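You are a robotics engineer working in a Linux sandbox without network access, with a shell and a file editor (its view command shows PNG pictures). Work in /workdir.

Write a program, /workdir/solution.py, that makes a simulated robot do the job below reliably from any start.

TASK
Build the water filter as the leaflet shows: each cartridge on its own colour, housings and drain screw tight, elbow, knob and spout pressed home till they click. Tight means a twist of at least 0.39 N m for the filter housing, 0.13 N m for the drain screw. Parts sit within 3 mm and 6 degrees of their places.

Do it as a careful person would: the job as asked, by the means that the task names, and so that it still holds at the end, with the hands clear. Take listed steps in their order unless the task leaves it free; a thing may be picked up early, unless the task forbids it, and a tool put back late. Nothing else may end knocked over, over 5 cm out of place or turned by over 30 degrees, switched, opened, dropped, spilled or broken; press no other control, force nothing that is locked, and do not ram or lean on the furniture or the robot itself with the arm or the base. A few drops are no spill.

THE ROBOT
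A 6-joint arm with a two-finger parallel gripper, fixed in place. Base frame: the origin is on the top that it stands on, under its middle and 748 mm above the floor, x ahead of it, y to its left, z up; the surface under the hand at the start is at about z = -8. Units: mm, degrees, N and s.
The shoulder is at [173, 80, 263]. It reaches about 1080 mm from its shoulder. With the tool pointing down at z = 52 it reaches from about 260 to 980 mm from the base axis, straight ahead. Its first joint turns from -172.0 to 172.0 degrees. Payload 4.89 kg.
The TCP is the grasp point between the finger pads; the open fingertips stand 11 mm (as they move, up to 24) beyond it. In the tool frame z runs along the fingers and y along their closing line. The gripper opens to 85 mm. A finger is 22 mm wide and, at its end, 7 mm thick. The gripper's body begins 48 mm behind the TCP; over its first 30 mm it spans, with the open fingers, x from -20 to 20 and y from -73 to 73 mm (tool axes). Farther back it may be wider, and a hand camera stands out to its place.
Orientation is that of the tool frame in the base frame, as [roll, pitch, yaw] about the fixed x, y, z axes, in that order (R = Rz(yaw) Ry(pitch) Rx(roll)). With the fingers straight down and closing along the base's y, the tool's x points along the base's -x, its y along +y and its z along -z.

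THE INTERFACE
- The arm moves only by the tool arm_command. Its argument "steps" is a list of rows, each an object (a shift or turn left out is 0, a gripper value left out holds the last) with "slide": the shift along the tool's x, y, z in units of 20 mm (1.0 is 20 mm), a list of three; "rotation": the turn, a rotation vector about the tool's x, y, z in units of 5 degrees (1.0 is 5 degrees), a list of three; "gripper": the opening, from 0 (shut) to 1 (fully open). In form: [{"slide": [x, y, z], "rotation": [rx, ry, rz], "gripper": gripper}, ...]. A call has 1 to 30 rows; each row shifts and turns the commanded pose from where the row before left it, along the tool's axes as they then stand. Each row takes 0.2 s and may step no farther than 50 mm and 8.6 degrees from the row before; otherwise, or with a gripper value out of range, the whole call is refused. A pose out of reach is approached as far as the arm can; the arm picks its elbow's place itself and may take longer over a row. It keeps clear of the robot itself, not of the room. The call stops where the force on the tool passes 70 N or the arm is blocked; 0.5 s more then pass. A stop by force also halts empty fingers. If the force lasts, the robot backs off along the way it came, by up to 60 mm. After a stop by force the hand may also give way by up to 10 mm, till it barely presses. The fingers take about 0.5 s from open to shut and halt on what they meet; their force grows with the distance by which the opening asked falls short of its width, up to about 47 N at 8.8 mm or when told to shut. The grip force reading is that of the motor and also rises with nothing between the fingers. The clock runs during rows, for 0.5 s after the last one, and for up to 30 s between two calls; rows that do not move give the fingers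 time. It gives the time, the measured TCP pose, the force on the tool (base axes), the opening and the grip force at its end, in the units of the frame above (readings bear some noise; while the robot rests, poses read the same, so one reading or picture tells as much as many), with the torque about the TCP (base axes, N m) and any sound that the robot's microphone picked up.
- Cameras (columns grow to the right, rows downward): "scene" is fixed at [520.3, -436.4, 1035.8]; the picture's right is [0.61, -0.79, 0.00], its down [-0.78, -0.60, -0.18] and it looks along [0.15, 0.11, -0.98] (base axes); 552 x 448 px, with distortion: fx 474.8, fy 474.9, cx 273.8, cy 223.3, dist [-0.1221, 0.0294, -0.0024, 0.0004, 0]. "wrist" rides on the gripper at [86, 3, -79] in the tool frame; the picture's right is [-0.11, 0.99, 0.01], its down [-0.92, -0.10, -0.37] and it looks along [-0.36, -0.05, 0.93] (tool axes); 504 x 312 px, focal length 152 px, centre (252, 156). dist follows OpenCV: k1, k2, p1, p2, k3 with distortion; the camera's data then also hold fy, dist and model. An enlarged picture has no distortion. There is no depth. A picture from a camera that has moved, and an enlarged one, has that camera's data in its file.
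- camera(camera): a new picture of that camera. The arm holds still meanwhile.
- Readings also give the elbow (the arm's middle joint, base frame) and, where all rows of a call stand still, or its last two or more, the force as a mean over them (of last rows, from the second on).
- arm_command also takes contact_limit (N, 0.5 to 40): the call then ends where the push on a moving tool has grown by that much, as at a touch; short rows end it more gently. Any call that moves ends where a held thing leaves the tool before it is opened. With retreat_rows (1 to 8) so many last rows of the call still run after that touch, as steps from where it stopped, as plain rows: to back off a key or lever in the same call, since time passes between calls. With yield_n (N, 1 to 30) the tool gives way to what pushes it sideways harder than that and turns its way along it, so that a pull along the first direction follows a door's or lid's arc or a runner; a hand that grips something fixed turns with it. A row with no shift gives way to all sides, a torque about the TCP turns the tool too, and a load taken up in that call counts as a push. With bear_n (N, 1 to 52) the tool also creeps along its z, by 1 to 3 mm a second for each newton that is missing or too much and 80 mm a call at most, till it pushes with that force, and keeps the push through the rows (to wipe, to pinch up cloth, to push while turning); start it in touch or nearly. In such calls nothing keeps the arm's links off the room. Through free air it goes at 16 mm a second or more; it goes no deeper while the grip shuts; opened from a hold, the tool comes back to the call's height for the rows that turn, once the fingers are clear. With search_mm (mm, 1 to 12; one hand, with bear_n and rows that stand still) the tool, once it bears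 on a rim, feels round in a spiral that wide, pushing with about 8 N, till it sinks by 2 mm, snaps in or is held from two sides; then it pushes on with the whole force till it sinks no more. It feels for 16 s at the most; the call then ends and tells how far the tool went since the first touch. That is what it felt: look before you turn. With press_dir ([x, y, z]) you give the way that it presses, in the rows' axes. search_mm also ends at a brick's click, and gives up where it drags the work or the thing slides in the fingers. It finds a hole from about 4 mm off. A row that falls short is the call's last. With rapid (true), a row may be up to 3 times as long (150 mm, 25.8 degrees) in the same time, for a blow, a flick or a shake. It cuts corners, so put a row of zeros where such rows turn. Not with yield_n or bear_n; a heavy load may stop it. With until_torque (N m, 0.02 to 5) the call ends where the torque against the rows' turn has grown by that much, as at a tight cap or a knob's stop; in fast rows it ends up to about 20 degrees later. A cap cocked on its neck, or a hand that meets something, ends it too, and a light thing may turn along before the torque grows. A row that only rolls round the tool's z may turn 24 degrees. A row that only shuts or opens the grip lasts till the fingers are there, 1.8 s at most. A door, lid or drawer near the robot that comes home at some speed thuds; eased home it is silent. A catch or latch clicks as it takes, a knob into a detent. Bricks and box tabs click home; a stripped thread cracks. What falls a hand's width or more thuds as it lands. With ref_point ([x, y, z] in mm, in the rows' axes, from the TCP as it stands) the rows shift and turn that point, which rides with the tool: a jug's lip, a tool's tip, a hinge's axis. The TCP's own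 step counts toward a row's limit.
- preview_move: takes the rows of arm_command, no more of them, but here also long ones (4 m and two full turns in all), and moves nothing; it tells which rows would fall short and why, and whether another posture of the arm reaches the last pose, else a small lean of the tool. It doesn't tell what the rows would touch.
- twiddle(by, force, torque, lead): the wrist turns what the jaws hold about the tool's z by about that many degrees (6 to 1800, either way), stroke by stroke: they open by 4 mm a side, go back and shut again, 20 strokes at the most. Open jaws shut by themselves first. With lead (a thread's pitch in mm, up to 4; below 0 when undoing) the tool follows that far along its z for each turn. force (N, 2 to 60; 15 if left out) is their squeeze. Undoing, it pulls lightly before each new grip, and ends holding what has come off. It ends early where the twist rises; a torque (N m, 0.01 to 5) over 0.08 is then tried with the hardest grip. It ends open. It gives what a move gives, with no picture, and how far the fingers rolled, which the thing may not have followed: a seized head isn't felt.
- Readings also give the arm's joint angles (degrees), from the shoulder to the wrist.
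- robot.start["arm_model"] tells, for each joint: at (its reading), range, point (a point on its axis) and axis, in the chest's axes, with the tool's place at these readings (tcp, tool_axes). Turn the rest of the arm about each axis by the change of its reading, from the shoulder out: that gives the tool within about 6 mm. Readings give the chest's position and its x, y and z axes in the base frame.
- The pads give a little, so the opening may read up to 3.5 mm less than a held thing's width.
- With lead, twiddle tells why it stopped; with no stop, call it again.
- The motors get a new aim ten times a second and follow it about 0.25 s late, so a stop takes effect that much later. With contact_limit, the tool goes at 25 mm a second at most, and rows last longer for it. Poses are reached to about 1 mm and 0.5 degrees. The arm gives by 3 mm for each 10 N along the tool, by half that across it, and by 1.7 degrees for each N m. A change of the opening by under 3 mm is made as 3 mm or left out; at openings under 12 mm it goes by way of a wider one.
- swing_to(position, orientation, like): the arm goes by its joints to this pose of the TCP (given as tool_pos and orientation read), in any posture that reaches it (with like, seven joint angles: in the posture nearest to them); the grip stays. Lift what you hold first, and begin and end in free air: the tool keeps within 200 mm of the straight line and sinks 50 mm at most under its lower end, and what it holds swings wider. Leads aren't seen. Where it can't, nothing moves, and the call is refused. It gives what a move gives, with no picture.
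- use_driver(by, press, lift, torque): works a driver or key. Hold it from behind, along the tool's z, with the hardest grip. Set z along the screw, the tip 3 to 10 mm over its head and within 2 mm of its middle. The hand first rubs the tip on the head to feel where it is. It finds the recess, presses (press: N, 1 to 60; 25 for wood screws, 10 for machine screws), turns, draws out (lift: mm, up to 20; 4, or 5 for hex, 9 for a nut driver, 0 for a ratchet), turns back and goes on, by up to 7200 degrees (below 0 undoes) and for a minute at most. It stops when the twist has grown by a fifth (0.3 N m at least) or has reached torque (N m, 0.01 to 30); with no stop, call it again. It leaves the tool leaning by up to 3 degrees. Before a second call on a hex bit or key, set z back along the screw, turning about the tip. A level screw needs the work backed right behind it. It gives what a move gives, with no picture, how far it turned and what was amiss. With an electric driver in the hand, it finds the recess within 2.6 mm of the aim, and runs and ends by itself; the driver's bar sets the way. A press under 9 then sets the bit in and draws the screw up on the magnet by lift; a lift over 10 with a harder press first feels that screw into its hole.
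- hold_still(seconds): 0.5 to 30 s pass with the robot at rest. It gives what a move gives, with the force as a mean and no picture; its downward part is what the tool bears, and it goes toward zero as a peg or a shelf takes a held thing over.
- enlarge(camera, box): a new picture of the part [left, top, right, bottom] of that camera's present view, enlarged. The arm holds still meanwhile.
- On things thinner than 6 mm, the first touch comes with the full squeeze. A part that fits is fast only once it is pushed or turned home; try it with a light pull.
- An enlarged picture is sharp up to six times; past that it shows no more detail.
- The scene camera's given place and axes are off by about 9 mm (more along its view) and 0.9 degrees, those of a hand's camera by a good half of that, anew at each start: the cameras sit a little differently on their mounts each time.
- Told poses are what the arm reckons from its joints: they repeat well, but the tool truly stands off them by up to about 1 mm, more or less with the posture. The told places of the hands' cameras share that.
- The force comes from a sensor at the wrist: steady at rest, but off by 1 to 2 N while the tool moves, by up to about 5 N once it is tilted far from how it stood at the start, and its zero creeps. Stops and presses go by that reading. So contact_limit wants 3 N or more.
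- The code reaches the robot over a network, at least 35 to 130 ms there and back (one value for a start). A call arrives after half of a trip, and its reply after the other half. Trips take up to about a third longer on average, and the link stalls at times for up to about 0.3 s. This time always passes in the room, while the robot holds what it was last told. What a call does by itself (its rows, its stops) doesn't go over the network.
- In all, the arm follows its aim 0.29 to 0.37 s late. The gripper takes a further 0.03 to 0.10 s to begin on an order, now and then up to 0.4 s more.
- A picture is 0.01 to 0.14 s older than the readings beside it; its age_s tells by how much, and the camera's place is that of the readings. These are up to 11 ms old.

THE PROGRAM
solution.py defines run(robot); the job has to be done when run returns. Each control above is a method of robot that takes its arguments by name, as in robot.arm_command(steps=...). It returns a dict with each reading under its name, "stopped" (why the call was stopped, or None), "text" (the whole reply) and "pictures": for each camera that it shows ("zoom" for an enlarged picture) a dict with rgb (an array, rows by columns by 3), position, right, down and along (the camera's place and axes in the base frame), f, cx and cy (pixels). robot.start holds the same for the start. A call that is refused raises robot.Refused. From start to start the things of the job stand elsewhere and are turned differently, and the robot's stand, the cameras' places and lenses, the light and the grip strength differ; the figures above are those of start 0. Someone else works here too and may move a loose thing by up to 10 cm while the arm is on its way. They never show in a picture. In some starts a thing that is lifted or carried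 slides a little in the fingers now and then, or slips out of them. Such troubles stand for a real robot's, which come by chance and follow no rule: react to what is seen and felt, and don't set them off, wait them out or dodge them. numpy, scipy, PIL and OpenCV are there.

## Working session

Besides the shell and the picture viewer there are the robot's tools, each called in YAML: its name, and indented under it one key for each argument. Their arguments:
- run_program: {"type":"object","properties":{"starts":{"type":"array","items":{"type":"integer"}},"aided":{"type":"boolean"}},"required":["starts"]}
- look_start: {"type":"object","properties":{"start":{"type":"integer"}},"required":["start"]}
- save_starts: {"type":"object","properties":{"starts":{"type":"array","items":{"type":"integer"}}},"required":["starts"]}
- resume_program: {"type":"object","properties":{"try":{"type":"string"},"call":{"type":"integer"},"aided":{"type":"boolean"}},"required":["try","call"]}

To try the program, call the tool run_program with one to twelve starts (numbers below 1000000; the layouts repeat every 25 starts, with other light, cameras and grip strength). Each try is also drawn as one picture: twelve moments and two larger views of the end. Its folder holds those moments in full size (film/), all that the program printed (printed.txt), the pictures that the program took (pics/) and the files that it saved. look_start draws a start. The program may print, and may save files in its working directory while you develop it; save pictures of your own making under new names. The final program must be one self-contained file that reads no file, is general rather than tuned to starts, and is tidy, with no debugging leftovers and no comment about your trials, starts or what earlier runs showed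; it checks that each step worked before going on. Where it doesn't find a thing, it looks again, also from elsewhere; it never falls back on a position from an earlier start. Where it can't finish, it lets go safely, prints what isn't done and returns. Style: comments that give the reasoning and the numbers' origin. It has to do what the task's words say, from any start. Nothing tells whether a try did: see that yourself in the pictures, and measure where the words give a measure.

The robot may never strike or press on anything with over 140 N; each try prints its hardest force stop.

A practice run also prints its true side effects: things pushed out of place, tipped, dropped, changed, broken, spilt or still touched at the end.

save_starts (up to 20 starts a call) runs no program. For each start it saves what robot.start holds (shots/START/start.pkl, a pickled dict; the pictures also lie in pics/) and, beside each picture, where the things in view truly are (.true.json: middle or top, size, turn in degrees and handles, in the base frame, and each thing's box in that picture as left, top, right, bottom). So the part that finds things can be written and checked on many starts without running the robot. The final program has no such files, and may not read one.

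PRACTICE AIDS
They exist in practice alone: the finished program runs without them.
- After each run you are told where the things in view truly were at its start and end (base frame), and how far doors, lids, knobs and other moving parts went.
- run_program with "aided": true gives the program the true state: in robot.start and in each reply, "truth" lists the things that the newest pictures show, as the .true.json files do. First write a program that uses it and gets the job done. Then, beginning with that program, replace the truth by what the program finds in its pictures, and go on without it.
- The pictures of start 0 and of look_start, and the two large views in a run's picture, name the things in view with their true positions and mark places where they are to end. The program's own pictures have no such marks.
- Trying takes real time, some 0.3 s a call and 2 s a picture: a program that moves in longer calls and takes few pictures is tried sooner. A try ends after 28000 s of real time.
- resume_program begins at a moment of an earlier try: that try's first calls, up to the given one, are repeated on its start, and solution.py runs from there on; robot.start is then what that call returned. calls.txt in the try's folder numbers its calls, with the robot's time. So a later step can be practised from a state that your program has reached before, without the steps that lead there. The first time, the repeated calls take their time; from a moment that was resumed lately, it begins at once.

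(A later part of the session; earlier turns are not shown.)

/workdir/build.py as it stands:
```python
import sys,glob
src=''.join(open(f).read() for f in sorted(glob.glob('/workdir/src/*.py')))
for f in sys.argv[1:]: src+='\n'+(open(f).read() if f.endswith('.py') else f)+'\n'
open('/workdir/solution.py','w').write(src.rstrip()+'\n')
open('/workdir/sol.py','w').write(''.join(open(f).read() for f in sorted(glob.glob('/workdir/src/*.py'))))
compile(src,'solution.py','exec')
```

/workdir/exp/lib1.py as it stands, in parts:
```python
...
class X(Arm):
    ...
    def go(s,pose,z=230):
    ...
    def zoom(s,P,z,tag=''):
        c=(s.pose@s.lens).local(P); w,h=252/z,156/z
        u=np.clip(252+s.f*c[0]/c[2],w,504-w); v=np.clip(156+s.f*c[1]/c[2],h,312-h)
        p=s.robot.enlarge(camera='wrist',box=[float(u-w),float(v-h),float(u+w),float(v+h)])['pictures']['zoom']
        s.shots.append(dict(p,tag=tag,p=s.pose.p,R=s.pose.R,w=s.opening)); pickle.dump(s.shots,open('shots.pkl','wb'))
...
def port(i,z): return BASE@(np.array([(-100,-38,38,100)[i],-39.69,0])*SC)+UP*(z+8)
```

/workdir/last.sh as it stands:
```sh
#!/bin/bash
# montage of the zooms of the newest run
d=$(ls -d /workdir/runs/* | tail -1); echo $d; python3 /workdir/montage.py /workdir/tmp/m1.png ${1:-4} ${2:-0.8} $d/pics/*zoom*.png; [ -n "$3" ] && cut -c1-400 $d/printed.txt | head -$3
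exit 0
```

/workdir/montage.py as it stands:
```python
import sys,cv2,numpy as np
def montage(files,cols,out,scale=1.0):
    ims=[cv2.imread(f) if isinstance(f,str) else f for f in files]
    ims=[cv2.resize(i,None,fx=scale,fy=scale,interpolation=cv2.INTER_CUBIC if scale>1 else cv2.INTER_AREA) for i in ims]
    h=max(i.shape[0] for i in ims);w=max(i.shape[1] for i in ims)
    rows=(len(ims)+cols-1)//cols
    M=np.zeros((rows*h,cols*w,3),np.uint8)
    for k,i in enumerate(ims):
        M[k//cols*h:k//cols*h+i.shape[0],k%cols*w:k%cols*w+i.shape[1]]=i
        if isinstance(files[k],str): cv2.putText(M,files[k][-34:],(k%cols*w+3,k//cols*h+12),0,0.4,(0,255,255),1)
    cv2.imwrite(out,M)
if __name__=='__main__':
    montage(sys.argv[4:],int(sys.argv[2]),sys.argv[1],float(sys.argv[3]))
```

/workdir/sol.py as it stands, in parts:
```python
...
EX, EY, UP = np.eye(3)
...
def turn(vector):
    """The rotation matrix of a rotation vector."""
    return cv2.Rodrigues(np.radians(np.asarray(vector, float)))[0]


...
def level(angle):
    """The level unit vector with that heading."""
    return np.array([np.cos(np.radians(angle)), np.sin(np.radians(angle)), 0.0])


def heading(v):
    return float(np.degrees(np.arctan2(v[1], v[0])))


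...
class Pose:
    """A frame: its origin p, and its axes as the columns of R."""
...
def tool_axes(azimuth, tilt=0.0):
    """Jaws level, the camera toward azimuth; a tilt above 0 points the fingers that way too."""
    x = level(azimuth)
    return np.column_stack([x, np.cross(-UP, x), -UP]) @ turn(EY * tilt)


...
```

run_program:
  starts: [0]
  aided: true

```text
start 0: the program ran to its end; ended at 284 s after 76 calls; force stops 0; side effects: none; picture: runs/012_start0/film.png
truly, at the start (base frame, mm): filter base middle [732.0, -354.0, 17.0], turned -43.0 degrees; seal ring middle [530.0, -347.0, 7.0], turned 141.0 degrees; core tube middle [856.0, -679.0, 52.0], turned -34.0 degrees; sediment cartridge middle [529.0, -32.0, 40.0], turned -97.0 degrees; seal ring middle [577.0, -432.0, 7.0], turned 115.0 degrees; core tube middle [900.0, -621.0, 52.0], turned 95.0 degrees; carbon cartridge middle [466.0, -232.0, 40.0], turned 50.0 degrees; seal ring middle [634.0, -506.0, 7.0], turned 124.0 degrees; core tube middle [945.0, -563.0, 52.0], turned -8.0 degrees; resin cartridge middle [671.0, -160.0, 40.0], turned -80.0 degrees; filter housing middle [594.0, -202.0, 22.0], turned -141.0 degrees; filter housing middle [360.0, -251.0, 21.0], turned -91.0 degrees; filter housing middle [807.0, -218.0, 22.0], turned 110.0 degrees; inlet elbow middle [666.0, -592.0, 0.0], turned 105.0 degrees; drain screw middle [491.0, -467.0, 5.0], turned -41.0 degrees; flow knob middle [593.0, -673.0, 7.0], turned 101.0 degrees
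truly, at the end (base frame, mm): 
.1  0.3  0.9] T [-0.06, -0.01, 0.0] w 50.4 0.1  
knob [ 594.6 -673.5   31.5] az 150.1 F [-0.1  0.5  1.1] T [-0.07, -0.02, 0.0] w 0.0 38.1  
down [ 731.3 -418.5   63.1] az 170.3 F [-0.2  0.   0.6] T [-0.01, -0.03, 0.02] w 0.0 37.6  
   true [([148.0, -411.0, 14.0], 164.0, 90, [-14.0, 26.0])]
bear [ 731.4 -418.6   60.7] az 170.3 F [-1.2  1.5  4.5] T [-0.04, 0.05, 0.01] w 0.0 38.0  
bear [ 731.3 -418.5   60.7] az 170.3 F [-0.7  0.4  9.9] T [-0.02, 0.04, 0.02] w 0.0 37.7  
bear [ 731.2 -418.5   60.7] az 170.3 F [ 1.8  1.4 18.8] T [-0.06, 0.19, 0.0] w 0.0 38.0  
bear [ 731.2 -418.5   60.7] az 170.3 F [-0.1  1.5 28.7] T [0.0, 0.15, -0.03] w 0.0 37.9  
bear [ 731.3 -418.6   60.7] az 170.3 F [-0.6  1.1 38.5] T [0.04, -0.1, 0.01] w 0.0 36.7  
bear [ 731.2 -418.5   60.7] az 170.3 F [ 1.  -1.4 49.2] T [0.04, 0.02, 0.04] w 0.0 37.3  
   true [([148.0, -411.0, 14.0], 164.0, 90, [-14.0, 26.0])]
off [ 727.1 -414.9   73.8] az 170.2 F [ 0.1 -0.2 -0.4] T [0.02, 0.0, -0.02] w 44.8 0.0  
   true [([148.0, -411.0, 14.0], 164.0, 90, [-14.0, 26.0])]
screw [ 491.2 -466.1   32.5] az -132.9 F [-0.2  0.3  0.9] T [-0.05, -0.04, 0.01] w 23.2 46.6  
down [ 667.4 -358.    77.8] az -132.9 F [ 0.  -0.2  1.5] T [0.0, -0.04, 0.01] w 23.2 46.9 stopped in row 4: TOUCH 
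twiddle [ 667.2 -357.9   77.7] az 177.1 F [0.  0.1 0.6] T [-0.02, -0.01, 0.01] w 35.2 0.1  {'fingers rolled': 50.0, 'strokes': 1}
116.2 strokes: 1
   true [([-45.0, -47.0, 58.0], -92.0, 0, [37.0, 64.0])]
twiddle [ 667.3 -357.9   77.8] az 127.0 F [-0.5 -0.2 -0.1] T [0.02, -0.09, 0.01] w 35.2 0.0  {'fingers rolled': 50.0, 'strokes': 1}
122.6 strokes: 1
   true [([-45.0, -47.0, 58.0], -142.0, 0, [37.0, 64.0])]
twiddle [ 667.4 -357.7   77.7] az 127.0 F [-0.2  0.5  0. ] T [-0.08, -0.04, -0.01] w 35.2 0.1  {'fingers rolled': 180.0, 'strokes': 3}
140.4 strokes: 3
   true [([-45.0, -47.0, 58.0], 38.0, 0, [37.0, 64.0])]
twiddle [ 666.2 -356.    79.1] az 127.1 F [-0.5  1.2  0.2] T [-0.18, -0.08, -0.01] w 35.2 0.1  {'fingers rolled': 900.0, 'strokes': 7}
201.6 strokes: 7
   true [([-45.0, -46.0, 58.0], -143.0, 0, [37.0, 64.0])]
twiddle [ 665.9 -356.4   79.5] az 126.6 F [0.  0.3 0.2] T [-0.07, -0.02, 0.0] w 35.2 0.1  {'fingers rolled': 900.0, 'strokes': 7}
262.3 strokes: 7
   true [([-45.0, -47.0, 58.0], 37.0, 0, [37.0, 64.0])]
twiddle [ 665.4 -357.    76.1] az 166.5 F [0.2 0.7 1. ] T [-0.11, 0.03, 0.0] w 0.0 37.4 the grip shut on nothing {'fingers rolled': 140.0, 'strokes': 2}
283.2 stopped: the grip shut on nothing
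   true []
   true []
```

```bash
cd /workdir && ./last.sh 4 0.8 60
```

```text
/workdir/runs/012_start0
[-42.3  78.5  23.9 130.6  60.3 -42.7]
spout [ 959.9 -477.5  125.6] az -172.4 F [ 1.1 -0.3  0.6] T [0.04, 0.12, 0.04] w 10.0 47.1  
lift [ 962.  -477.2  155.4] az -172.4 F [ 0.5 -0.1 -1.5] T [0.06, -0.04, 0.01] w 10.0 46.5  
   true []
[-30.6  75.6  14.8  78.3 132.6 107.5]
   true []
down [ 788.8 -465.5  152.3] az 46.8 F [-3.3  0.   2.7] T [0.01, -0.35, 0.23] w 10.0 46.9  
   true []
[ 785.  -469.6   22.7]
search [ 784.2 -460.7  151.8] az 45.7 F [ 3.4 -6.1  8.4] T [-0.63, -0.87, 0.2] w 10.0 46.4  {'the tool went since the first touch': [-4.8, 4.4, -0.3]}
[ 783.4 -468.1   22.3]
bear [ 785.  -461.3  151.9] az 45.7 F [ 0.5 -3.6 19.1] T [-0.41, -0.58, 0.19] w 10.0 47.3  
[ 783.3 -468.1   22.4]
bear [ 785.4 -461.6  151.6] az 45.6 F [-0.7 -2.4 33.5] T [-0.45, -0.47, 0.21] w 10.0 46.5  
[ 783.7 -468.4   22.1]
bear [ 784.9 -462.8  149.6] az 45.8 F [-8.5 -2.6 50. ] T [-0.12, -0.17, 0.17] w 10.0 46.4  {'heard': 'snap'}
[ 781.  -466.8   20. ]
   true []
off [ 784.2 -462.4  184. ] az 45.5 F [-2.5  0.8  2.1] T [0.0, -0.43, 0.21] w 40.4 0.0  
   true []
   true [([-4.0, 1.0, 25.0], -43.0, 0, [-8.0, 42.0])]
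GO FAILED [ 594.5 -673.5   31.4] az 150.1 F [-0.1  0.3  0.9] T [-0.06, -0.01, 0.0] w 50.4 0.1  
knob [ 594.6 -673.5   31.5] az 150.1 F [-0.1  0.5  1.1] T [-0.07, -0.02, 0.0] w 0.0 38.1  
down [ 731.3 -418.5   63.1] az 170.3 F [-0.2  0.   0.6] T [-0.01, -0.03, 0.02] w 0.0 37.6  
   true [([148.0, -411.0, 14.0], 164.0, 90, [-14.0, 26.0])]
bear [ 731.4 -418.6   60.7] az 170.3 F [-1.2  1.5  4.5] T [-0.04, 0.05, 0.01] w 0.0 38.0  
bear [ 731.3 -418.5   60.7] az 170.3 F [-0.7  0.4  9.9] T [-0.02, 0.04, 0.02] w 0.0 37.7  
bear [ 731.2 -418.5   60.7] az 170.3 F [ 1.8  1.4 18.8] T [-0.06, 0.19, 0.0] w 0.0 38.0  
bear [ 731.2 -418.5   60.7] az 170.3 F [-0.1  1.5 28.7] T [0.0, 0.15, -0.03] w 0.0 37.9  
bear [ 731.3 -418.6   60.7] az 170.3 F [-0.6  1.1 38.5] T [0.04, -0.1, 0.01] w 0.0 36.7  
bear [ 731.2 -418.5   60.7] az 170.3 F [ 1.  -1.4 49.2] T [0.04, 0.02, 0.04] w 0.0 37.3  
   true [([148.0, -411.0, 14.0], 164.0, 90, [-14.0, 26.0])]
off [ 727.1 -414.9   73.8] az 170.2 F [ 0.1 -0.2 -0.4] T [0.02, 0.0, -0.02] w 44.8 0.0  
   true [([148.0, -411.0, 14.0], 164.0, 90, [-14.0, 26.0])]
screw [ 491.2 -466.1   32.5] az -132.9 F [-0.2  0.3  0.9] T [-0.05, -0.04, 0.01] w 23.2 46.6  
down [ 667.4 -358.    77.8] az -132.9 F [ 0.  -0.2  1.5] T [0.0, -0.04, 0.01] w 23.2 46.9 stopped in row 4: TOUCH 
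twiddle [ 667.2 -357.9   77.7] az 177.1 F [0.  0.1 0.6] T [-0.02, -0.01, 0.01] w 35.2 0.1  {'fingers rolled': 50.0, 'strokes': 1}
116.2 strokes: 1
   true [([-45.0, -47.0, 58.0], -92.0, 0, [37.0, 64.0])]
twiddle [ 667.3 -357.9   77.8] az 127.0 F [-0.5 -0.2 -0.1] T [0.02, -0.09, 0.01] w 35.2 0.0  {'fingers rolled': 50.0, 'strokes': 1}
122.6 strokes: 1
   true [([-45.0, -47.0, 58.0], -142.0, 0, [37.0, 64.0])]
twiddle [ 667.4 -357.7   77.7] az 127.0 F [-0.2  0.5  0. ] T [-0.08, -0.04, -0.01] w 35.2 0.1  {'fingers rolled': 180.0, 'strokes': 3}
140.4 strokes: 3
   true [([-45.0, -47.0, 58.0], 38.0, 0, [37.0, 64.0])]
twiddle [ 666.2 -356.    79.1] az 127.1 F [-0.5  1.2  0.2] T [-0.18, -0.08, -0.01] w 35.2 0.1  {'fingers rolled': 900.0, 'strokes': 7}
201.6 strokes: 7
   true [([-45.0, -46.0, 58.0], -143.0, 0, [37.0, 64.0])]
twiddle [ 665.9 -356.4   79.5] az 126.6 F [0.  0.3 0.2] T [-0.07, -0.02, 0.0] w 35.2 0.1  {'fingers rolled': 900.0, 'strokes': 7}
262.3 strokes: 7
   true [([-45.0, -47.0, 58.0], 37.0, 0, [37.0, 64.0])]
twiddle [ 665.4 -357.    76.1] az 166.5 F [0.2 0.7 1. ] T [-0.11, 0.03, 0.0] w 0.0 37.4 the grip shut on nothing {'fingers rolled': 140.0, 'strokes': 2}
283.2 stopped: the grip shut on nothing
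   true []
   true []
```

View /workdir/tmp/m1.png

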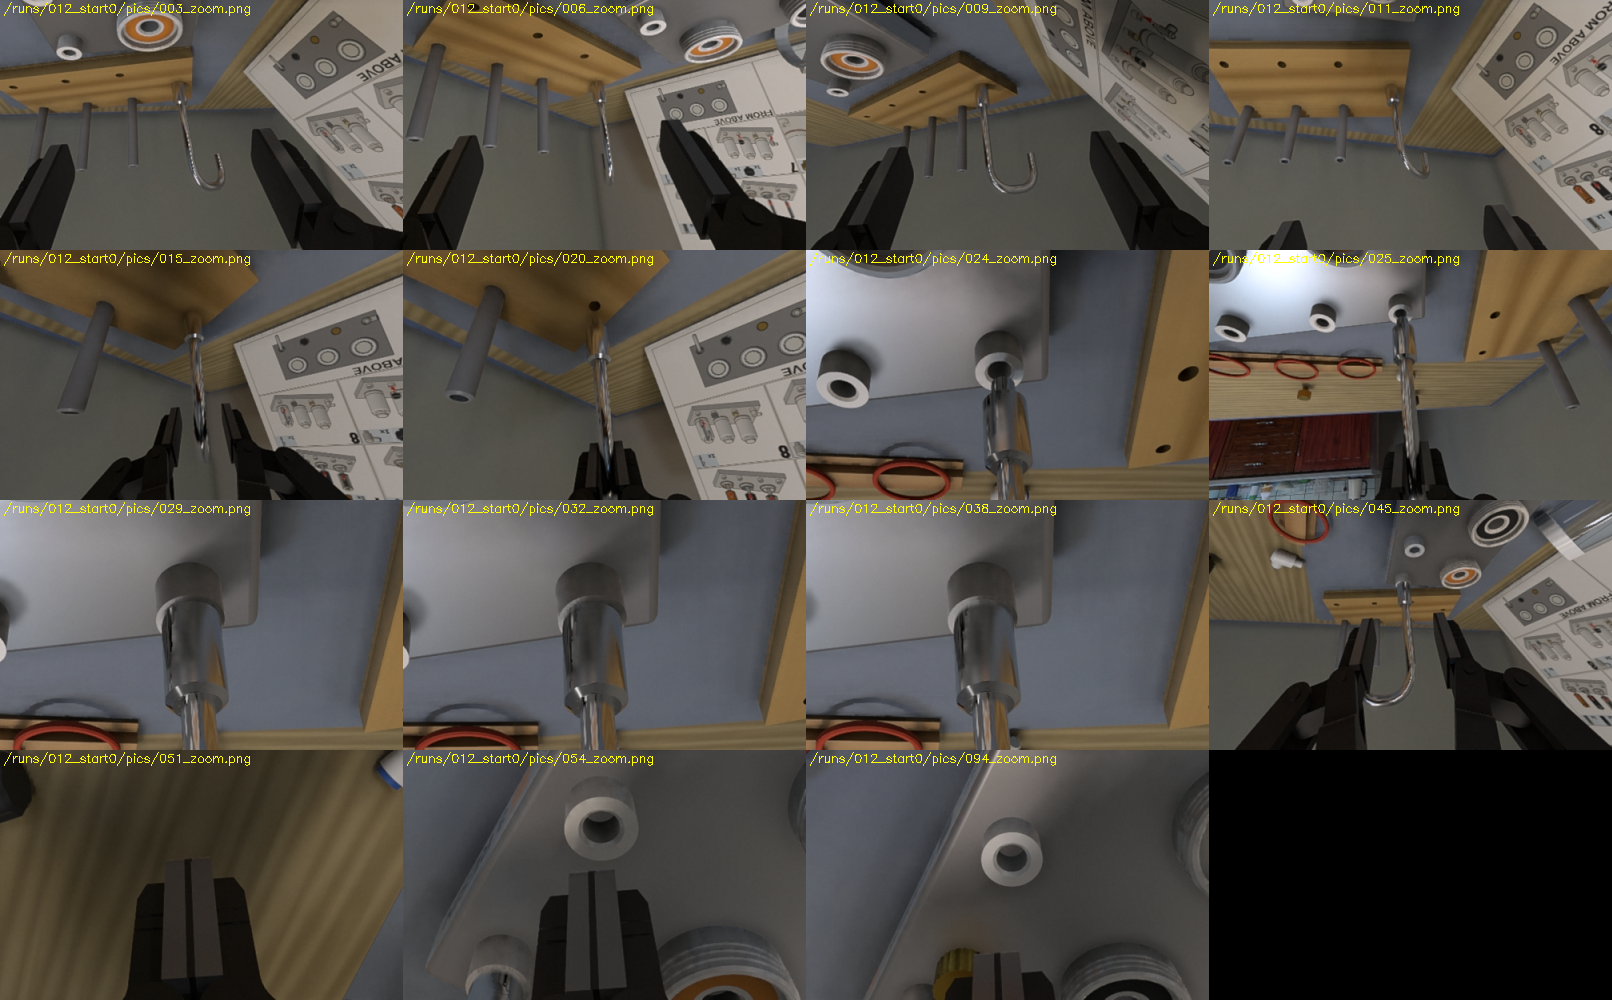

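```bash
cd /workdir
cat > exp/e10.py <<'E'
def pano(a,z=3):
    for j in range(z):
        for i in range(z):
            a.robot.enlarge(camera='wrist',box=[i*504/z,j*312/z,(i+1)*504/z,(j+1)*312/z])
def run(robot):
    import json
    a=X(robot); T=robot.start['truth']
    for h,r,t in ((5,480,-10),(-48,480,-10),(-30,760,-22)):
        a.go(Pose(level(h)*r+UP*400,tool_axes(h+180,t)),380); pano(a)
    T=robot.camera(camera='scene')['truth']+robot.camera(camera='wrist')['truth']
    json.dump([robot.start['truth'],T],open('truth.json','w'))
    B=np.array([t for t in robot.start['truth'] if 'base' in t['name']][0]['centre']); h=heading(B)
    for az,t,d in ((h+180,-10,200),(h+270,0,180),(h+90,10,190)):
        R=tool_axes(az,t); look=R@turn(EY*-12)@UP
        a.go(Pose(B-look*(d+80)-R@a.lens.p,R),200); a.zoom(B,2.2)
    a.go(Pose(level(h)*450+UP*400,tool_axes(h+180)),200)
E
python3 build.py exp/lib1.py exp/e10.py
```

```text
(no output)
```

run_program:
  starts: [100,101,102,103,104,105]
  aided: true

```text
start 100: the program ran to its end; ended at 37 s after 41 calls; force stops 0; side effects: none; picture: runs/013_start100/film.png
truly, at the start (base frame, mm): filter base middle [732.0, -354.0, 17.0], turned -43.0 degrees; seal ring middle [530.0, -347.0, 7.0], turned 141.0 degrees; core tube middle [856.0, -679.0, 52.0], turned -34.0 degrees; sediment cartridge middle [529.0, -32.0, 40.0], turned -97.0 degrees; seal ring middle [577.0, -432.0, 7.0], turned 115.0 degrees; core tube middle [900.0, -621.0, 52.0], turned 95.0 degrees; carbon cartridge middle [466.0, -232.0, 40.0], turned 50.0 degrees; seal ring middle [634.0, -506.0, 7.0], turned 124.0 degrees; core tube middle [945.0, -563.0, 52.0], turned -8.0 degrees; resin cartridge middle [671.0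, -160.0, 40.0], turned -80.0 degrees; filter housing middle [594.0, -202.0, 22.0], turned -141.0 degrees; filter housing middle [360.0, -251.0, 21.0], turned -91.0 degrees; filter housing middle [807.0, -218.0, 22.0], turned 110.0 degrees; inlet elbow middle [672.0, -594.0, 2.0], turned 65.0 degrees; drain screw middle [491.0, -467.0, 5.0], turned -41.0 degrees; flow knob middle [593.0, -673.0, 7.0], turned 101.0 degrees
truly, at the end (base frame, mm): filter base middle [732.0, -354.0, 17.0], turned -43.0 degrees; seal ring middle [530.0, -347.0, 7.0], turned 141.0 degrees; core tube middle [856.0, -679.0, 52.0], turned -34.0 degrees; sediment cartridge middle [529.0, -32.0, 40.0], turned -97.0 degrees; seal ring middle [577.0, -432.0, 7.0], turned 115.0 degrees; core tube middle [900.0, -621.0, 52.0], turned 95.0 degrees; carbon cartridge middle [466.0, -232.0, 40.0], turned 50.0 degrees; seal ring middle [634.0, -506.0, 7.0], turned 124.0 degrees; core tube middle [945.0, -563.0, 52.0], turned -8.0 degrees; resin cartridge middle [671.0, -160.0, 40.0], turned -80.0 degrees; filter housing middle [594.0, -202.0, 22.0], turned -141.0 degrees; filter housing middle [360.0, -251.0, 21.0], turned -91.0 degrees; filter housing middle [807.0, -218.0, 22.0], turned 110.0 degrees; inlet elbow middle [672.0, -594.0, 2.0], turned 65.0 degrees; drain screw middle [491.0, -467.0, 5.0], turned -41.0 degrees; flow knob middle [593.0, -673.0, 7.0], turned 101.0 degrees

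start 101: the program ran to its end; ended at 33 s after 41 calls; force stops 0; side effects: none; picture: runs/013_start101/film.png
truly, at the start (base frame, mm): filter base middle [727.0, -232.0, 25.0], turned -44.0 degrees; seal ring middle [535.0, -253.0, 15.0], turned 120.0 degrees; core tube middle [828.0, -532.0, 61.0], turned -65.0 degrees; sediment cartridge middle [451.0, 22.0, 49.0], turned 61.0 degrees; seal ring middle [598.0, -320.0, 15.0], turned 107.0 degrees; core tube middle [877.0, -476.0, 61.0], turned -152.0 degrees; carbon cartridge middle [542.0, 61.0, 49.0], turned -47.0 degrees; seal ring middle [665.0, -385.0, 15.0], turned -46.0 degrees; core tube middle [927.0, -420.0, 61.0], turned 54.0 degrees; resin cartridge middle [616.0, 18.0, 49.0], turned 133.0 degrees; filter housing middle [352.0, -96.0, 30.0], turned -23.0 degrees; filter housing middle [400.0, -209.0, 30.0], turned -136.0 degrees; filter housing middle [505.0, -107.0, 30.0], turned 121.0 degrees; inlet elbow middle [721.0, -548.0, 8.0], turned 22.0 degrees; drain screw middle [590.0, -468.0, 13.0], turned 108.0 degrees; flow knob middle [521.0, -503.0, 15.0], turned -67.0 degrees
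truly, at the end (base frame, mm): filter base middle [727.0, -232.0, 25.0], turned -44.0 degrees; seal ring middle [535.0, -253.0, 15.0], turned 120.0 degrees; core tube middle [828.0, -532.0, 61.0], turned -65.0 degrees; sediment cartridge middle [451.0, 22.0, 49.0], turned 61.0 degrees; seal ring middle [598.0, -320.0, 15.0], turned 107.0 degrees; core tube middle [877.0, -476.0, 61.0], turned -152.0 degrees; carbon cartridge middle [542.0, 61.0, 49.0], turned -47.0 degrees; seal ring middle [665.0, -385.0, 15.0], turned -46.0 degrees; core tube middle [927.0, -420.0, 61.0], turned 54.0 degrees; resin cartridge middle [616.0, 18.0, 49.0], turned 133.0 degrees; filter housing middle [352.0, -96.0, 30.0], turned -23.0 degrees; filter housing middle [400.0, -209.0, 30.0], turned -136.0 degrees; filter housing middle [505.0, -107.0, 30.0], turned 121.0 degrees; inlet elbow middle [721.0, -548.0, 8.0], turned 22.0 degrees; drain screw middle [590.0, -468.0, 13.0], turned 108.0 degrees; flow knob middle [521.0, -503.0, 15.0], turned -67.0 degrees

start 102: the program ran to its end; ended at 33 s after 41 calls; force stops 0; side effects: none; picture: runs/013_start102/film.png
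truly, at the start (base frame, mm): filter base middle [689.0, -343.0, 18.0], turned -36.0 degrees; seal ring middle [552.0, -420.0, 9.0], turned -39.0 degrees; core tube middle [802.0, -713.0, 53.0], turned 78.0 degrees; sediment cartridge middle [533.0, -253.0, 41.0], turned -103.0 degrees; seal ring middle [629.0, -468.0, 9.0], turned 134.0 degrees; core tube middle [847.0, -655.0, 53.0], turned -171.0 degrees; carbon cartridge middle [519.0, -117.0, 41.0], turned 155.0 degrees; seal ring middle [708.0, -531.0, 9.0], turned 122.0 degrees; core tube middle [893.0, -597.0, 53.0], turned -96.0 degrees; resin cartridge middle [346.0, -390.0, 41.0], turned -105.0 degrees; filter housing middle [411.0, -157.0, 23.0], turned -81.0 degrees; filter housing middle [659.0, -138.0, 23.0], turned 127.0 degrees; filter housing middle [602.0, -4.0, 23.0], turned 18.0 degrees; inlet elbow middle [594.0, -564.0, 1.0], turned -86.0 degrees; drain screw middle [872.0, -339.0, 6.0], turned 165.0 degrees; flow knob middle [823.0, -438.0, 7.0], turned 49.0 degrees
truly, at the end (base frame, mm): filter base middle [689.0, -343.0, 18.0], turned -36.0 degrees; seal ring middle [552.0, -420.0, 9.0], turned -39.0 degrees; core tube middle [802.0, -713.0, 53.0], turned 78.0 degrees; sediment cartridge middle [533.0, -253.0, 41.0], turned -103.0 degrees; seal ring middle [629.0, -468.0, 9.0], turned 134.0 degrees; core tube middle [847.0, -655.0, 53.0], turned -171.0 degrees; carbon cartridge middle [519.0, -117.0, 41.0], turned 155.0 degrees; seal ring middle [708.0, -531.0, 9.0], turned 122.0 degrees; core tube middle [893.0, -597.0, 53.0], turned -96.0 degrees; resin cartridge middle [346.0, -390.0, 41.0], turned -105.0 degrees; filter housing middle [411.0, -157.0, 23.0], turned -81.0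 degrees; filter housing middle [659.0, -138.0, 23.0], turned 127.0 degrees; filter housing middle [602.0, -4.0, 23.0], turned 18.0 degrees; inlet elbow middle [594.0, -564.0, 1.0], turned -86.0 degrees; drain screw middle [872.0, -339.0, 6.0], turned 165.0 degrees; flow knob middle [823.0, -438.0, 7.0], turned 49.0 degrees

start 103: the program ran to its end; ended at 37 s after 41 calls; force stops 0; side effects: none; picture: runs/013_start103/film.png
truly, at the start (base frame, mm): filter base middle [689.0, -191.0, 23.0], turned 125.0 degrees; seal ring middle [476.0, -231.0, 12.0], turned 140.0 degrees; core tube middle [687.0, -531.0, 58.0], turned -8.0 degrees; sediment cartridge middle [440.0, -337.0, 46.0], turned -135.0 degrees; seal ring middle [522.0, -311.0, 12.0], turned -49.0 degrees; core tube middle [750.0, -492.0, 58.0], turned 141.0 degrees; carbon cartridge middle [560.0, 8.0, 46.0], turned -53.0 degrees; seal ring middle [567.0, -384.0, 12.0], turned -63.0 degrees; core tube middle [813.0, -452.0, 58.0], turned -99.0 degrees; resin cartridge middle [587.0, 64.0, 46.0], turned 154.0 degrees; filter housing middle [333.0, -313.0, 27.0], turned -4.0 degrees; filter housing middle [418.0, -120.0, 27.0], turned -51.0 degrees; filter housing middle [453.0, 90.0, 27.0], turned -30.0 degrees; inlet elbow middle [898.0, -519.0, 6.0], turned 61.0 degrees; drain screw middle [510.0, -438.0, 11.0], turned -41.0 degrees; flow knob middle [844.0, -521.0, 13.0], turned 141.0 degrees
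truly, at the end (base frame, mm): filter base middle [689.0, -191.0, 23.0], turned 125.0 degrees; seal ring middle [476.0, -231.0, 12.0], turned 140.0 degrees; core tube middle [687.0, -531.0, 58.0], turned -8.0 degrees; sediment cartridge middle [440.0, -337.0, 46.0], turned -135.0 degrees; seal ring middle [522.0, -311.0, 12.0], turned -49.0 degrees; core tube middle [750.0, -492.0, 58.0], turned 141.0 degrees; carbon cartridge middle [560.0, 8.0, 46.0], turned -53.0 degrees; seal ring middle [567.0, -384.0, 12.0], turned -63.0 degrees; core tube middle [813.0, -452.0, 58.0], turned -99.0 degrees; resin cartridge middle [587.0, 64.0, 46.0], turned 154.0 degrees; filter housing middle [333.0, -313.0, 27.0], turned -4.0 degrees; filter housing middle [418.0, -120.0, 27.0], turned -51.0 degrees; filter housing middle [453.0, 90.0, 27.0], turned -30.0 degrees; inlet elbow middle [898.0, -519.0, 6.0], turned 61.0 degrees; drain screw middle [510.0, -438.0, 11.0], turned -41.0 degrees; flow knob middle [844.0, -521.0, 13.0], turned 141.0 degrees

start 104: the program ran to its end; ended at 37 s after 41 calls; force stops 0; side effects: none; picture: runs/013_start104/film.png
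truly, at the start (base frame, mm): filter base middle [629.0, -283.0, 17.0], turned -48.0 degrees; seal ring middle [471.0, -328.0, 9.0], turned 165.0 degrees; core tube middle [749.0, -581.0, 52.0], turned 1.0 degrees; sediment cartridge middle [660.0, -155.0, 40.0], turned -103.0 degrees; seal ring middle [541.0, -396.0, 9.0], turned 143.0 degrees; core tube middle [802.0, -530.0, 52.0], turned 75.0 degrees; carbon cartridge middle [500.0, -493.0, 40.0], turned -16.0 degrees; seal ring middle [611.0, -454.0, 9.0], turned -54.0 degrees; core tube middle [854.0, -480.0, 52.0], turned 13.0 degrees; resin cartridge middle [780.0, -236.0, 40.0], turned 168.0 degrees; filter housing middle [271.0, -147.0, 22.0], turned -32.0 degrees; filter housing middle [338.0, -397.0, 22.0], turned 145.0 degrees; filter housing middle [513.0, 39.0, 22.0], turned -10.0 degrees; inlet elbow middle [925.0, -505.0, 1.0], turned -83.0 degrees; drain screw middle [704.0, -443.0, 6.0], turned 127.0 degrees; flow knob middle [650.0, -659.0, 8.0], turned -139.0 degrees
truly, at the end (base frame, mm): filter base middle [629.0, -283.0, 17.0], turned -48.0 degrees; seal ring middle [471.0, -328.0, 9.0], turned 165.0 degrees; core tube middle [749.0, -581.0, 52.0], turned 1.0 degrees; sediment cartridge middle [660.0, -155.0, 40.0], turned -103.0 degrees; seal ring middle [541.0, -396.0, 9.0], turned 143.0 degrees; core tube middle [802.0, -530.0, 52.0], turned 75.0 degrees; carbon cartridge middle [500.0, -493.0, 40.0], turned -16.0 degrees; seal ring middle [611.0, -454.0, 9.0], turned -54.0 degrees; core tube middle [854.0, -480.0, 52.0], turned 13.0 degrees; resin cartridge middle [780.0, -236.0, 40.0], turned 168.0 degrees; filter housing middle [271.0, -147.0, 22.0], turned -32.0 degrees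; filter housing middle [338.0, -397.0, 22.0], turned 145.0 degrees; filter housing middle [513.0, 39.0, 22.0], turned -10.0 degrees; inlet elbow middle [925.0, -505.0, 1.0], turned -83.0 degrees; drain screw middle [704.0, -443.0, 6.0], turned 127.0 degrees; flow knob middle [650.0, -659.0, 8.0], turned -139.0 degrees
GO FAILED [ 321.2 -357.1  398. ] az 132.2 F [ 0.2  0.2 -0.1] T [-0.05, 0.03, 0.0] w 85.2 0.0

start 105: the program ran to its end; ended at 34 s after 41 calls; force stops 0; side effects: none; picture: runs/013_start105/film.png
truly, at the start (base frame, mm): filter base middle [661.0, -167.0, 21.0], turned -38.0 degrees; seal ring middle [524.0, -260.0, 13.0], turned 133.0 degrees; core tube middle [825.0, -446.0, 53.0], turned 62.0 degrees; sediment cartridge middle [473.0, -319.0, 42.0], turned -72.0 degrees; seal ring middle [604.0, -314.0, 13.0], turned -30.0 degrees; core tube middle [869.0, -394.0, 53.0], turned -6.0 degrees; carbon cartridge middle [439.0, -89.0, 42.0], turned 26.0 degrees; seal ring middle [679.0, -363.0, 13.0], turned 123.0 degrees; core tube middle [912.0, -341.0, 53.0], turned 39.0 degrees; resin cartridge middle [651.0, -21.0, 42.0], turned -99.0 degrees; filter housing middle [495.0, -13.0, 25.0], turned -128.0 degrees; filter housing middle [348.0, -251.0, 25.0], turned -132.0 degrees; inlet elbow middle [844.0, -228.0, 5.0], turned 99.0 degrees; drain screw middle [796.0, -130.0, 10.0], turned -18.0 degrees; flow knob middle [983.0, -367.0, 12.0], turned -151.0 degrees; filter spout middle [952.0, -262.0, 72.0], turned 95.0 degrees
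truly, at the end (base frame, mm): filter base middle [661.0, -167.0, 21.0], turned -38.0 degrees; seal ring middle [524.0, -260.0, 13.0], turned 133.0 degrees; core tube middle [825.0, -446.0, 53.0], turned 62.0 degrees; sediment cartridge middle [473.0, -319.0, 42.0], turned -72.0 degrees; seal ring middle [604.0, -314.0, 13.0], turned -30.0 degrees; core tube middle [869.0, -394.0, 53.0], turned -6.0 degrees; carbon cartridge middle [439.0, -89.0, 42.0], turned 26.0 degrees; seal ring middle [679.0, -363.0, 13.0], turned 123.0 degrees; core tube middle [912.0, -341.0, 53.0], turned 39.0 degrees; resin cartridge middle [651.0, -21.0, 42.0], turned -99.0 degrees; filter housing middle [495.0, -13.0, 25.0], turned -128.0 degrees; filter housing middle [430.0, 122.0, 25.0], turned 105.0 degrees; filter housing middle [348.0, -251.0, 25.0], turned -132.0 degrees; inlet elbow middle [844.0, -228.0, 5.0], turned 99.0 degrees; drain screw middle [796.0, -130.0, 10.0], turned -18.0 degrees; flow knob middle [983.0, -367.0, 12.0], turned -151.0 degrees
```

```bash
cd /workdir; ls -ld --time-style=full-iso runs/01[3-9]*; ls --time-style=full-iso -l runs/013*/pics | head -12; cat runs/013*/pics/00[3-4]_zoom.json
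```

```text
drwxr-xr-x 4 agent agent 4096 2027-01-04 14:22:14.294413005 +0000 runs/013_start100
drwxr-xr-x 4 agent agent 4096 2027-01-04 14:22:35.998413920 +0000 runs/013_start101
drwxr-xr-x 4 agent agent 4096 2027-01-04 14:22:19.778413236 +0000 runs/013_start102
drwxr-xr-x 4 agent agent 4096 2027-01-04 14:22:30.714413697 +0000 runs/013_start103
drwxr-xr-x 4 agent agent 4096 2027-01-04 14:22:20.778413278 +0000 runs/013_start104
drwxr-xr-x 4 agent agent 4096 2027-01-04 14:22:19.582413228 +0000 runs/013_start105
runs/013_start100/pics:
total 6996
-rw-r--r-- 1 agent agent    275 1970-01-01 00:00:00.000000000 +0000 000_scene.json
-rw-r--r-- 1 agent agent 400268 1970-01-01 00:00:00.000000000 +0000 000_scene.png
-rw-r--r-- 1 agent agent    196 1970-01-01 00:00:00.000000000 +0000 000_wrist.json
-rw-r--r-- 1 agent agent 230272 1970-01-01 00:00:00.000000000 +0000 000_wrist.png
-rw-r--r-- 1 agent agent    195 1970-01-01 00:00:00.000000000 +0000 001_wrist.json
-rw-r--r-- 1 agent agent 232916 1970-01-01 00:00:00.000000000 +0000 001_wrist.png
-rw-r--r-- 1 agent agent    194 1970-01-01 00:00:00.000000000 +0000 004_zoom.json
-rw-r--r-- 1 agent agent 184186 1970-01-01 00:00:00.000000000 +0000 004_zoom.png
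-rw-r--r-- 1 agent agent    194 1970-01-01 00:00:00.000000000 +0000 005_zoom.json
-rw-r--r-- 1 agent agent 176352 1970-01-01 00:00:00.000000000 +0000 005_zoom.png
{"position": [389.5, 37.4, 461.1], "right": [-0.0787, 0.9953, 0.0551], "down": [0.8591, 0.0396, 0.5103], "along": [0.5057, 0.0876, -0.8582], "f": 526.5, "cx": 756.0, "cy": 468.0, "age_s": 0.049}{"position": [390.2, 38.7, 459.3], "right": [-0.1283, 0.9906, 0.0459], "down": [0.8041, 0.0769, 0.5895], "along": [0.5805, 0.1125, -0.8064], "f": 530.8, "cx": 756.0, "cy": 468.0, "age_s": 0.131}{"position": [390.2, 38.7, 459.3], "right": [-0.1283, 0.9906, 0.0458], "down": [0.8043, 0.0769, 0.5893], "along": [0.5803, 0.1125, -0.8066], "f": 530.8, "cx": 252.0, "cy": 468.0, "age_s": 0.107}{"position": [384.6, 39.1, 465.2], "right": [-0.0592, 0.9974, -0.0411], "down": [0.8122, 0.072, 0.5791], "along": [0.5804, 0.0009, -0.8143], "f": 469.5, "cx": 756.0, "cy": 468.0, "age_s": 0.034}{"position": [384.6, 39.1, 465.2], "right": [-0.0592, 0.9974, -0.0409], "down": [0.8122, 0.072, 0.5791], "along": [0.5804, 0.001, -0.8143], "f": 469.5, "cx": 252.0, "cy": 468.0, "age_s": 0.017}{"position": [385.9, 33.8, 459.1], "right": [-0.0477, 0.9988, -0.004], "down": [0.7951, 0.0405, 0.6051], "along": [0.6046, 0.0257, -0.7961], "f": 471.5, "cx": 756.0, "cy": 468.0, "age_s": 0.022}{"position": [386.8, 37.0, 462.3], "right": [-0.1651, 0.9862, -0.0117], "down": [0.7611, 0.1349, 0.6345], "along": [0.6273, 0.0959, -0.7728], "f": 442.2, "cx": 756.0, "cy": 468.0, "age_s": 0.04}{"position": [388.3, 38.1, 460.5], "right": [-0.0292, 0.9988, -0.0384], "down": [0.8583, 0.0447, 0.5113], "along": [0.5125, -0.018, -0.8586], "f": 514.4, "cx": 756.0, "cy": 468.0, "age_s": 0.043}{"position": [388.3, 38.0, 460.5], "right": [-0.0293, 0.9988, -0.0383], "down": [0.8583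, 0.0447, 0.5112], "along": [0.5123, -0.0179, -0.8586], "f": 514.4, "cx": 252.0, "cy": 468.0, "age_s": 0.023}
```

```bash
cd /workdir && cat > exp/data.py <<'E'
import json,glob,numpy as np,cv2
def pics(d):
    out=[]
    for f in sorted(glob.glob(d+'/pics/*_zoom.png'),key=lambda f:int(f.split('/')[-1].split('_')[0])):
        p=json.load(open(f[:-4]+'.json')); p['rgb']=cv2.imread(f)[...,::-1].copy(); out.append(p)
    return out
def stitch(t,z=3):
    return dict(t[0],rgb=np.vstack([np.hstack([p['rgb'] for p in t[j*z:j*z+z]]) for j in range(z)]))
def survey(start):
    d=sorted(glob.glob(f'/workdir/runs/01[3-6]_start{start}'))[-1]; P=pics(d)
    T={}
    a,b=json.load(open(d+'/truth.json'))
    T=list(b)
    for t in a:
        if not any(u['name']==t['name'] and np.linalg.norm(np.subtract(u['centre'],t['centre']))<30 for u in T): T.append(t)
    U=[]
    for t in T:
        if not any(u['name']==t['name'] and np.linalg.norm(np.subtract(u['centre'],t['centre']))<30 for u in U): U.append(t)
    return [stitch(P[9*i:9*i+9]) for i in range(3)],P[27:],U
E
python3 - <<'E'
import sys; sys.path+=['.','exp']
from data import *; from montage import montage
P,C,T=survey(100)
cv2.imwrite('tmp/m1.png',np.vstack([cv2.rotate(p['rgb'][...,::-1],cv2.ROTATE_180)[150:] for p in P[::2]]))
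E
```

```text
(no output)
```

View /workdir/tmp/m1.png

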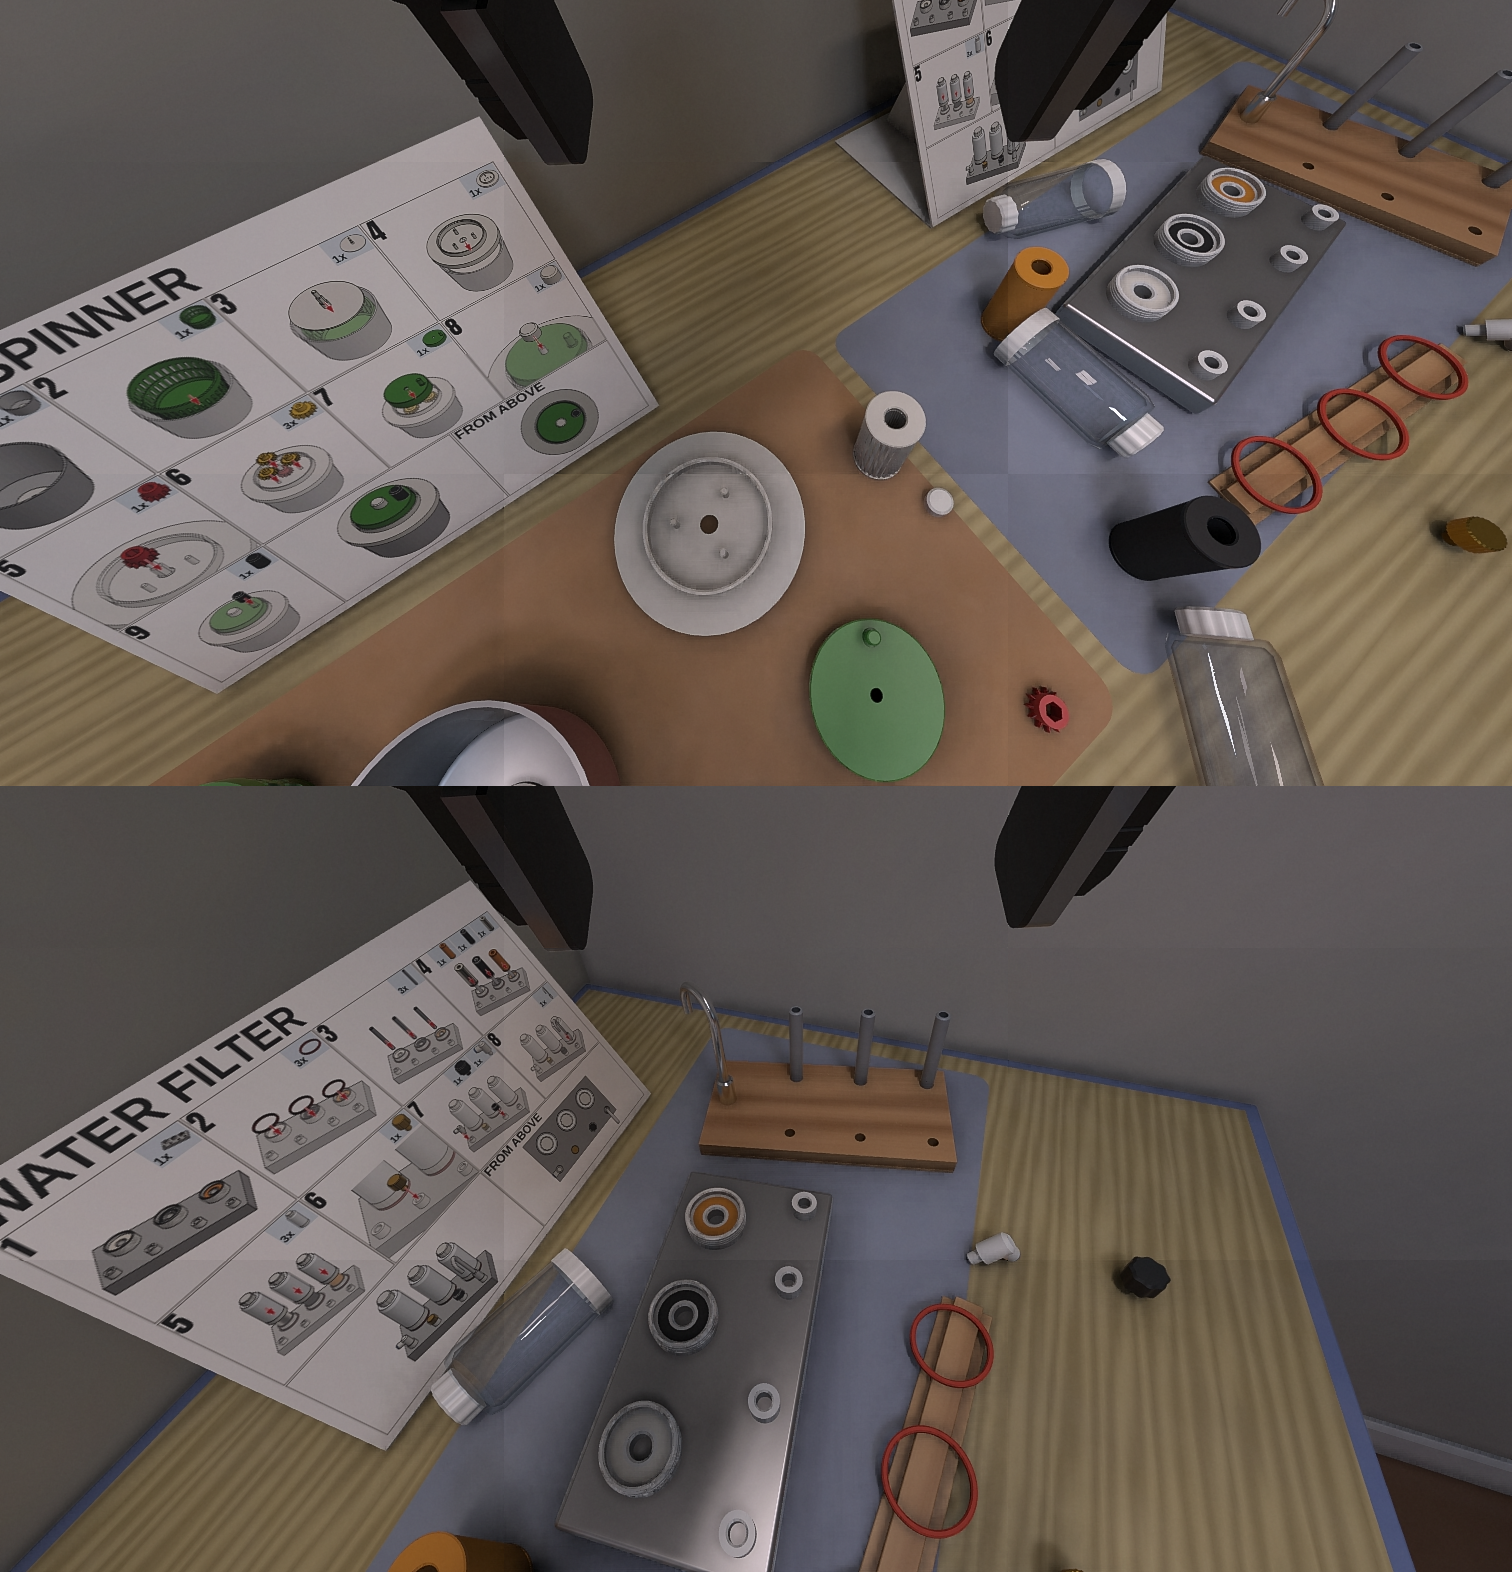

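```bash
cd /workdir && sed -i 's/((5,480,-10),(-48,480,-10),(-30,760,-22))/((5,420,0),(-48,420,0),(-30,720,-15))/; s/UP\*400,tool_axes(h+180,t)/UP*420,tool_axes(h+180,t)/' exp/e10.py && python3 build.py exp/lib1.py exp/e10.py
```

```text
(no output)
```

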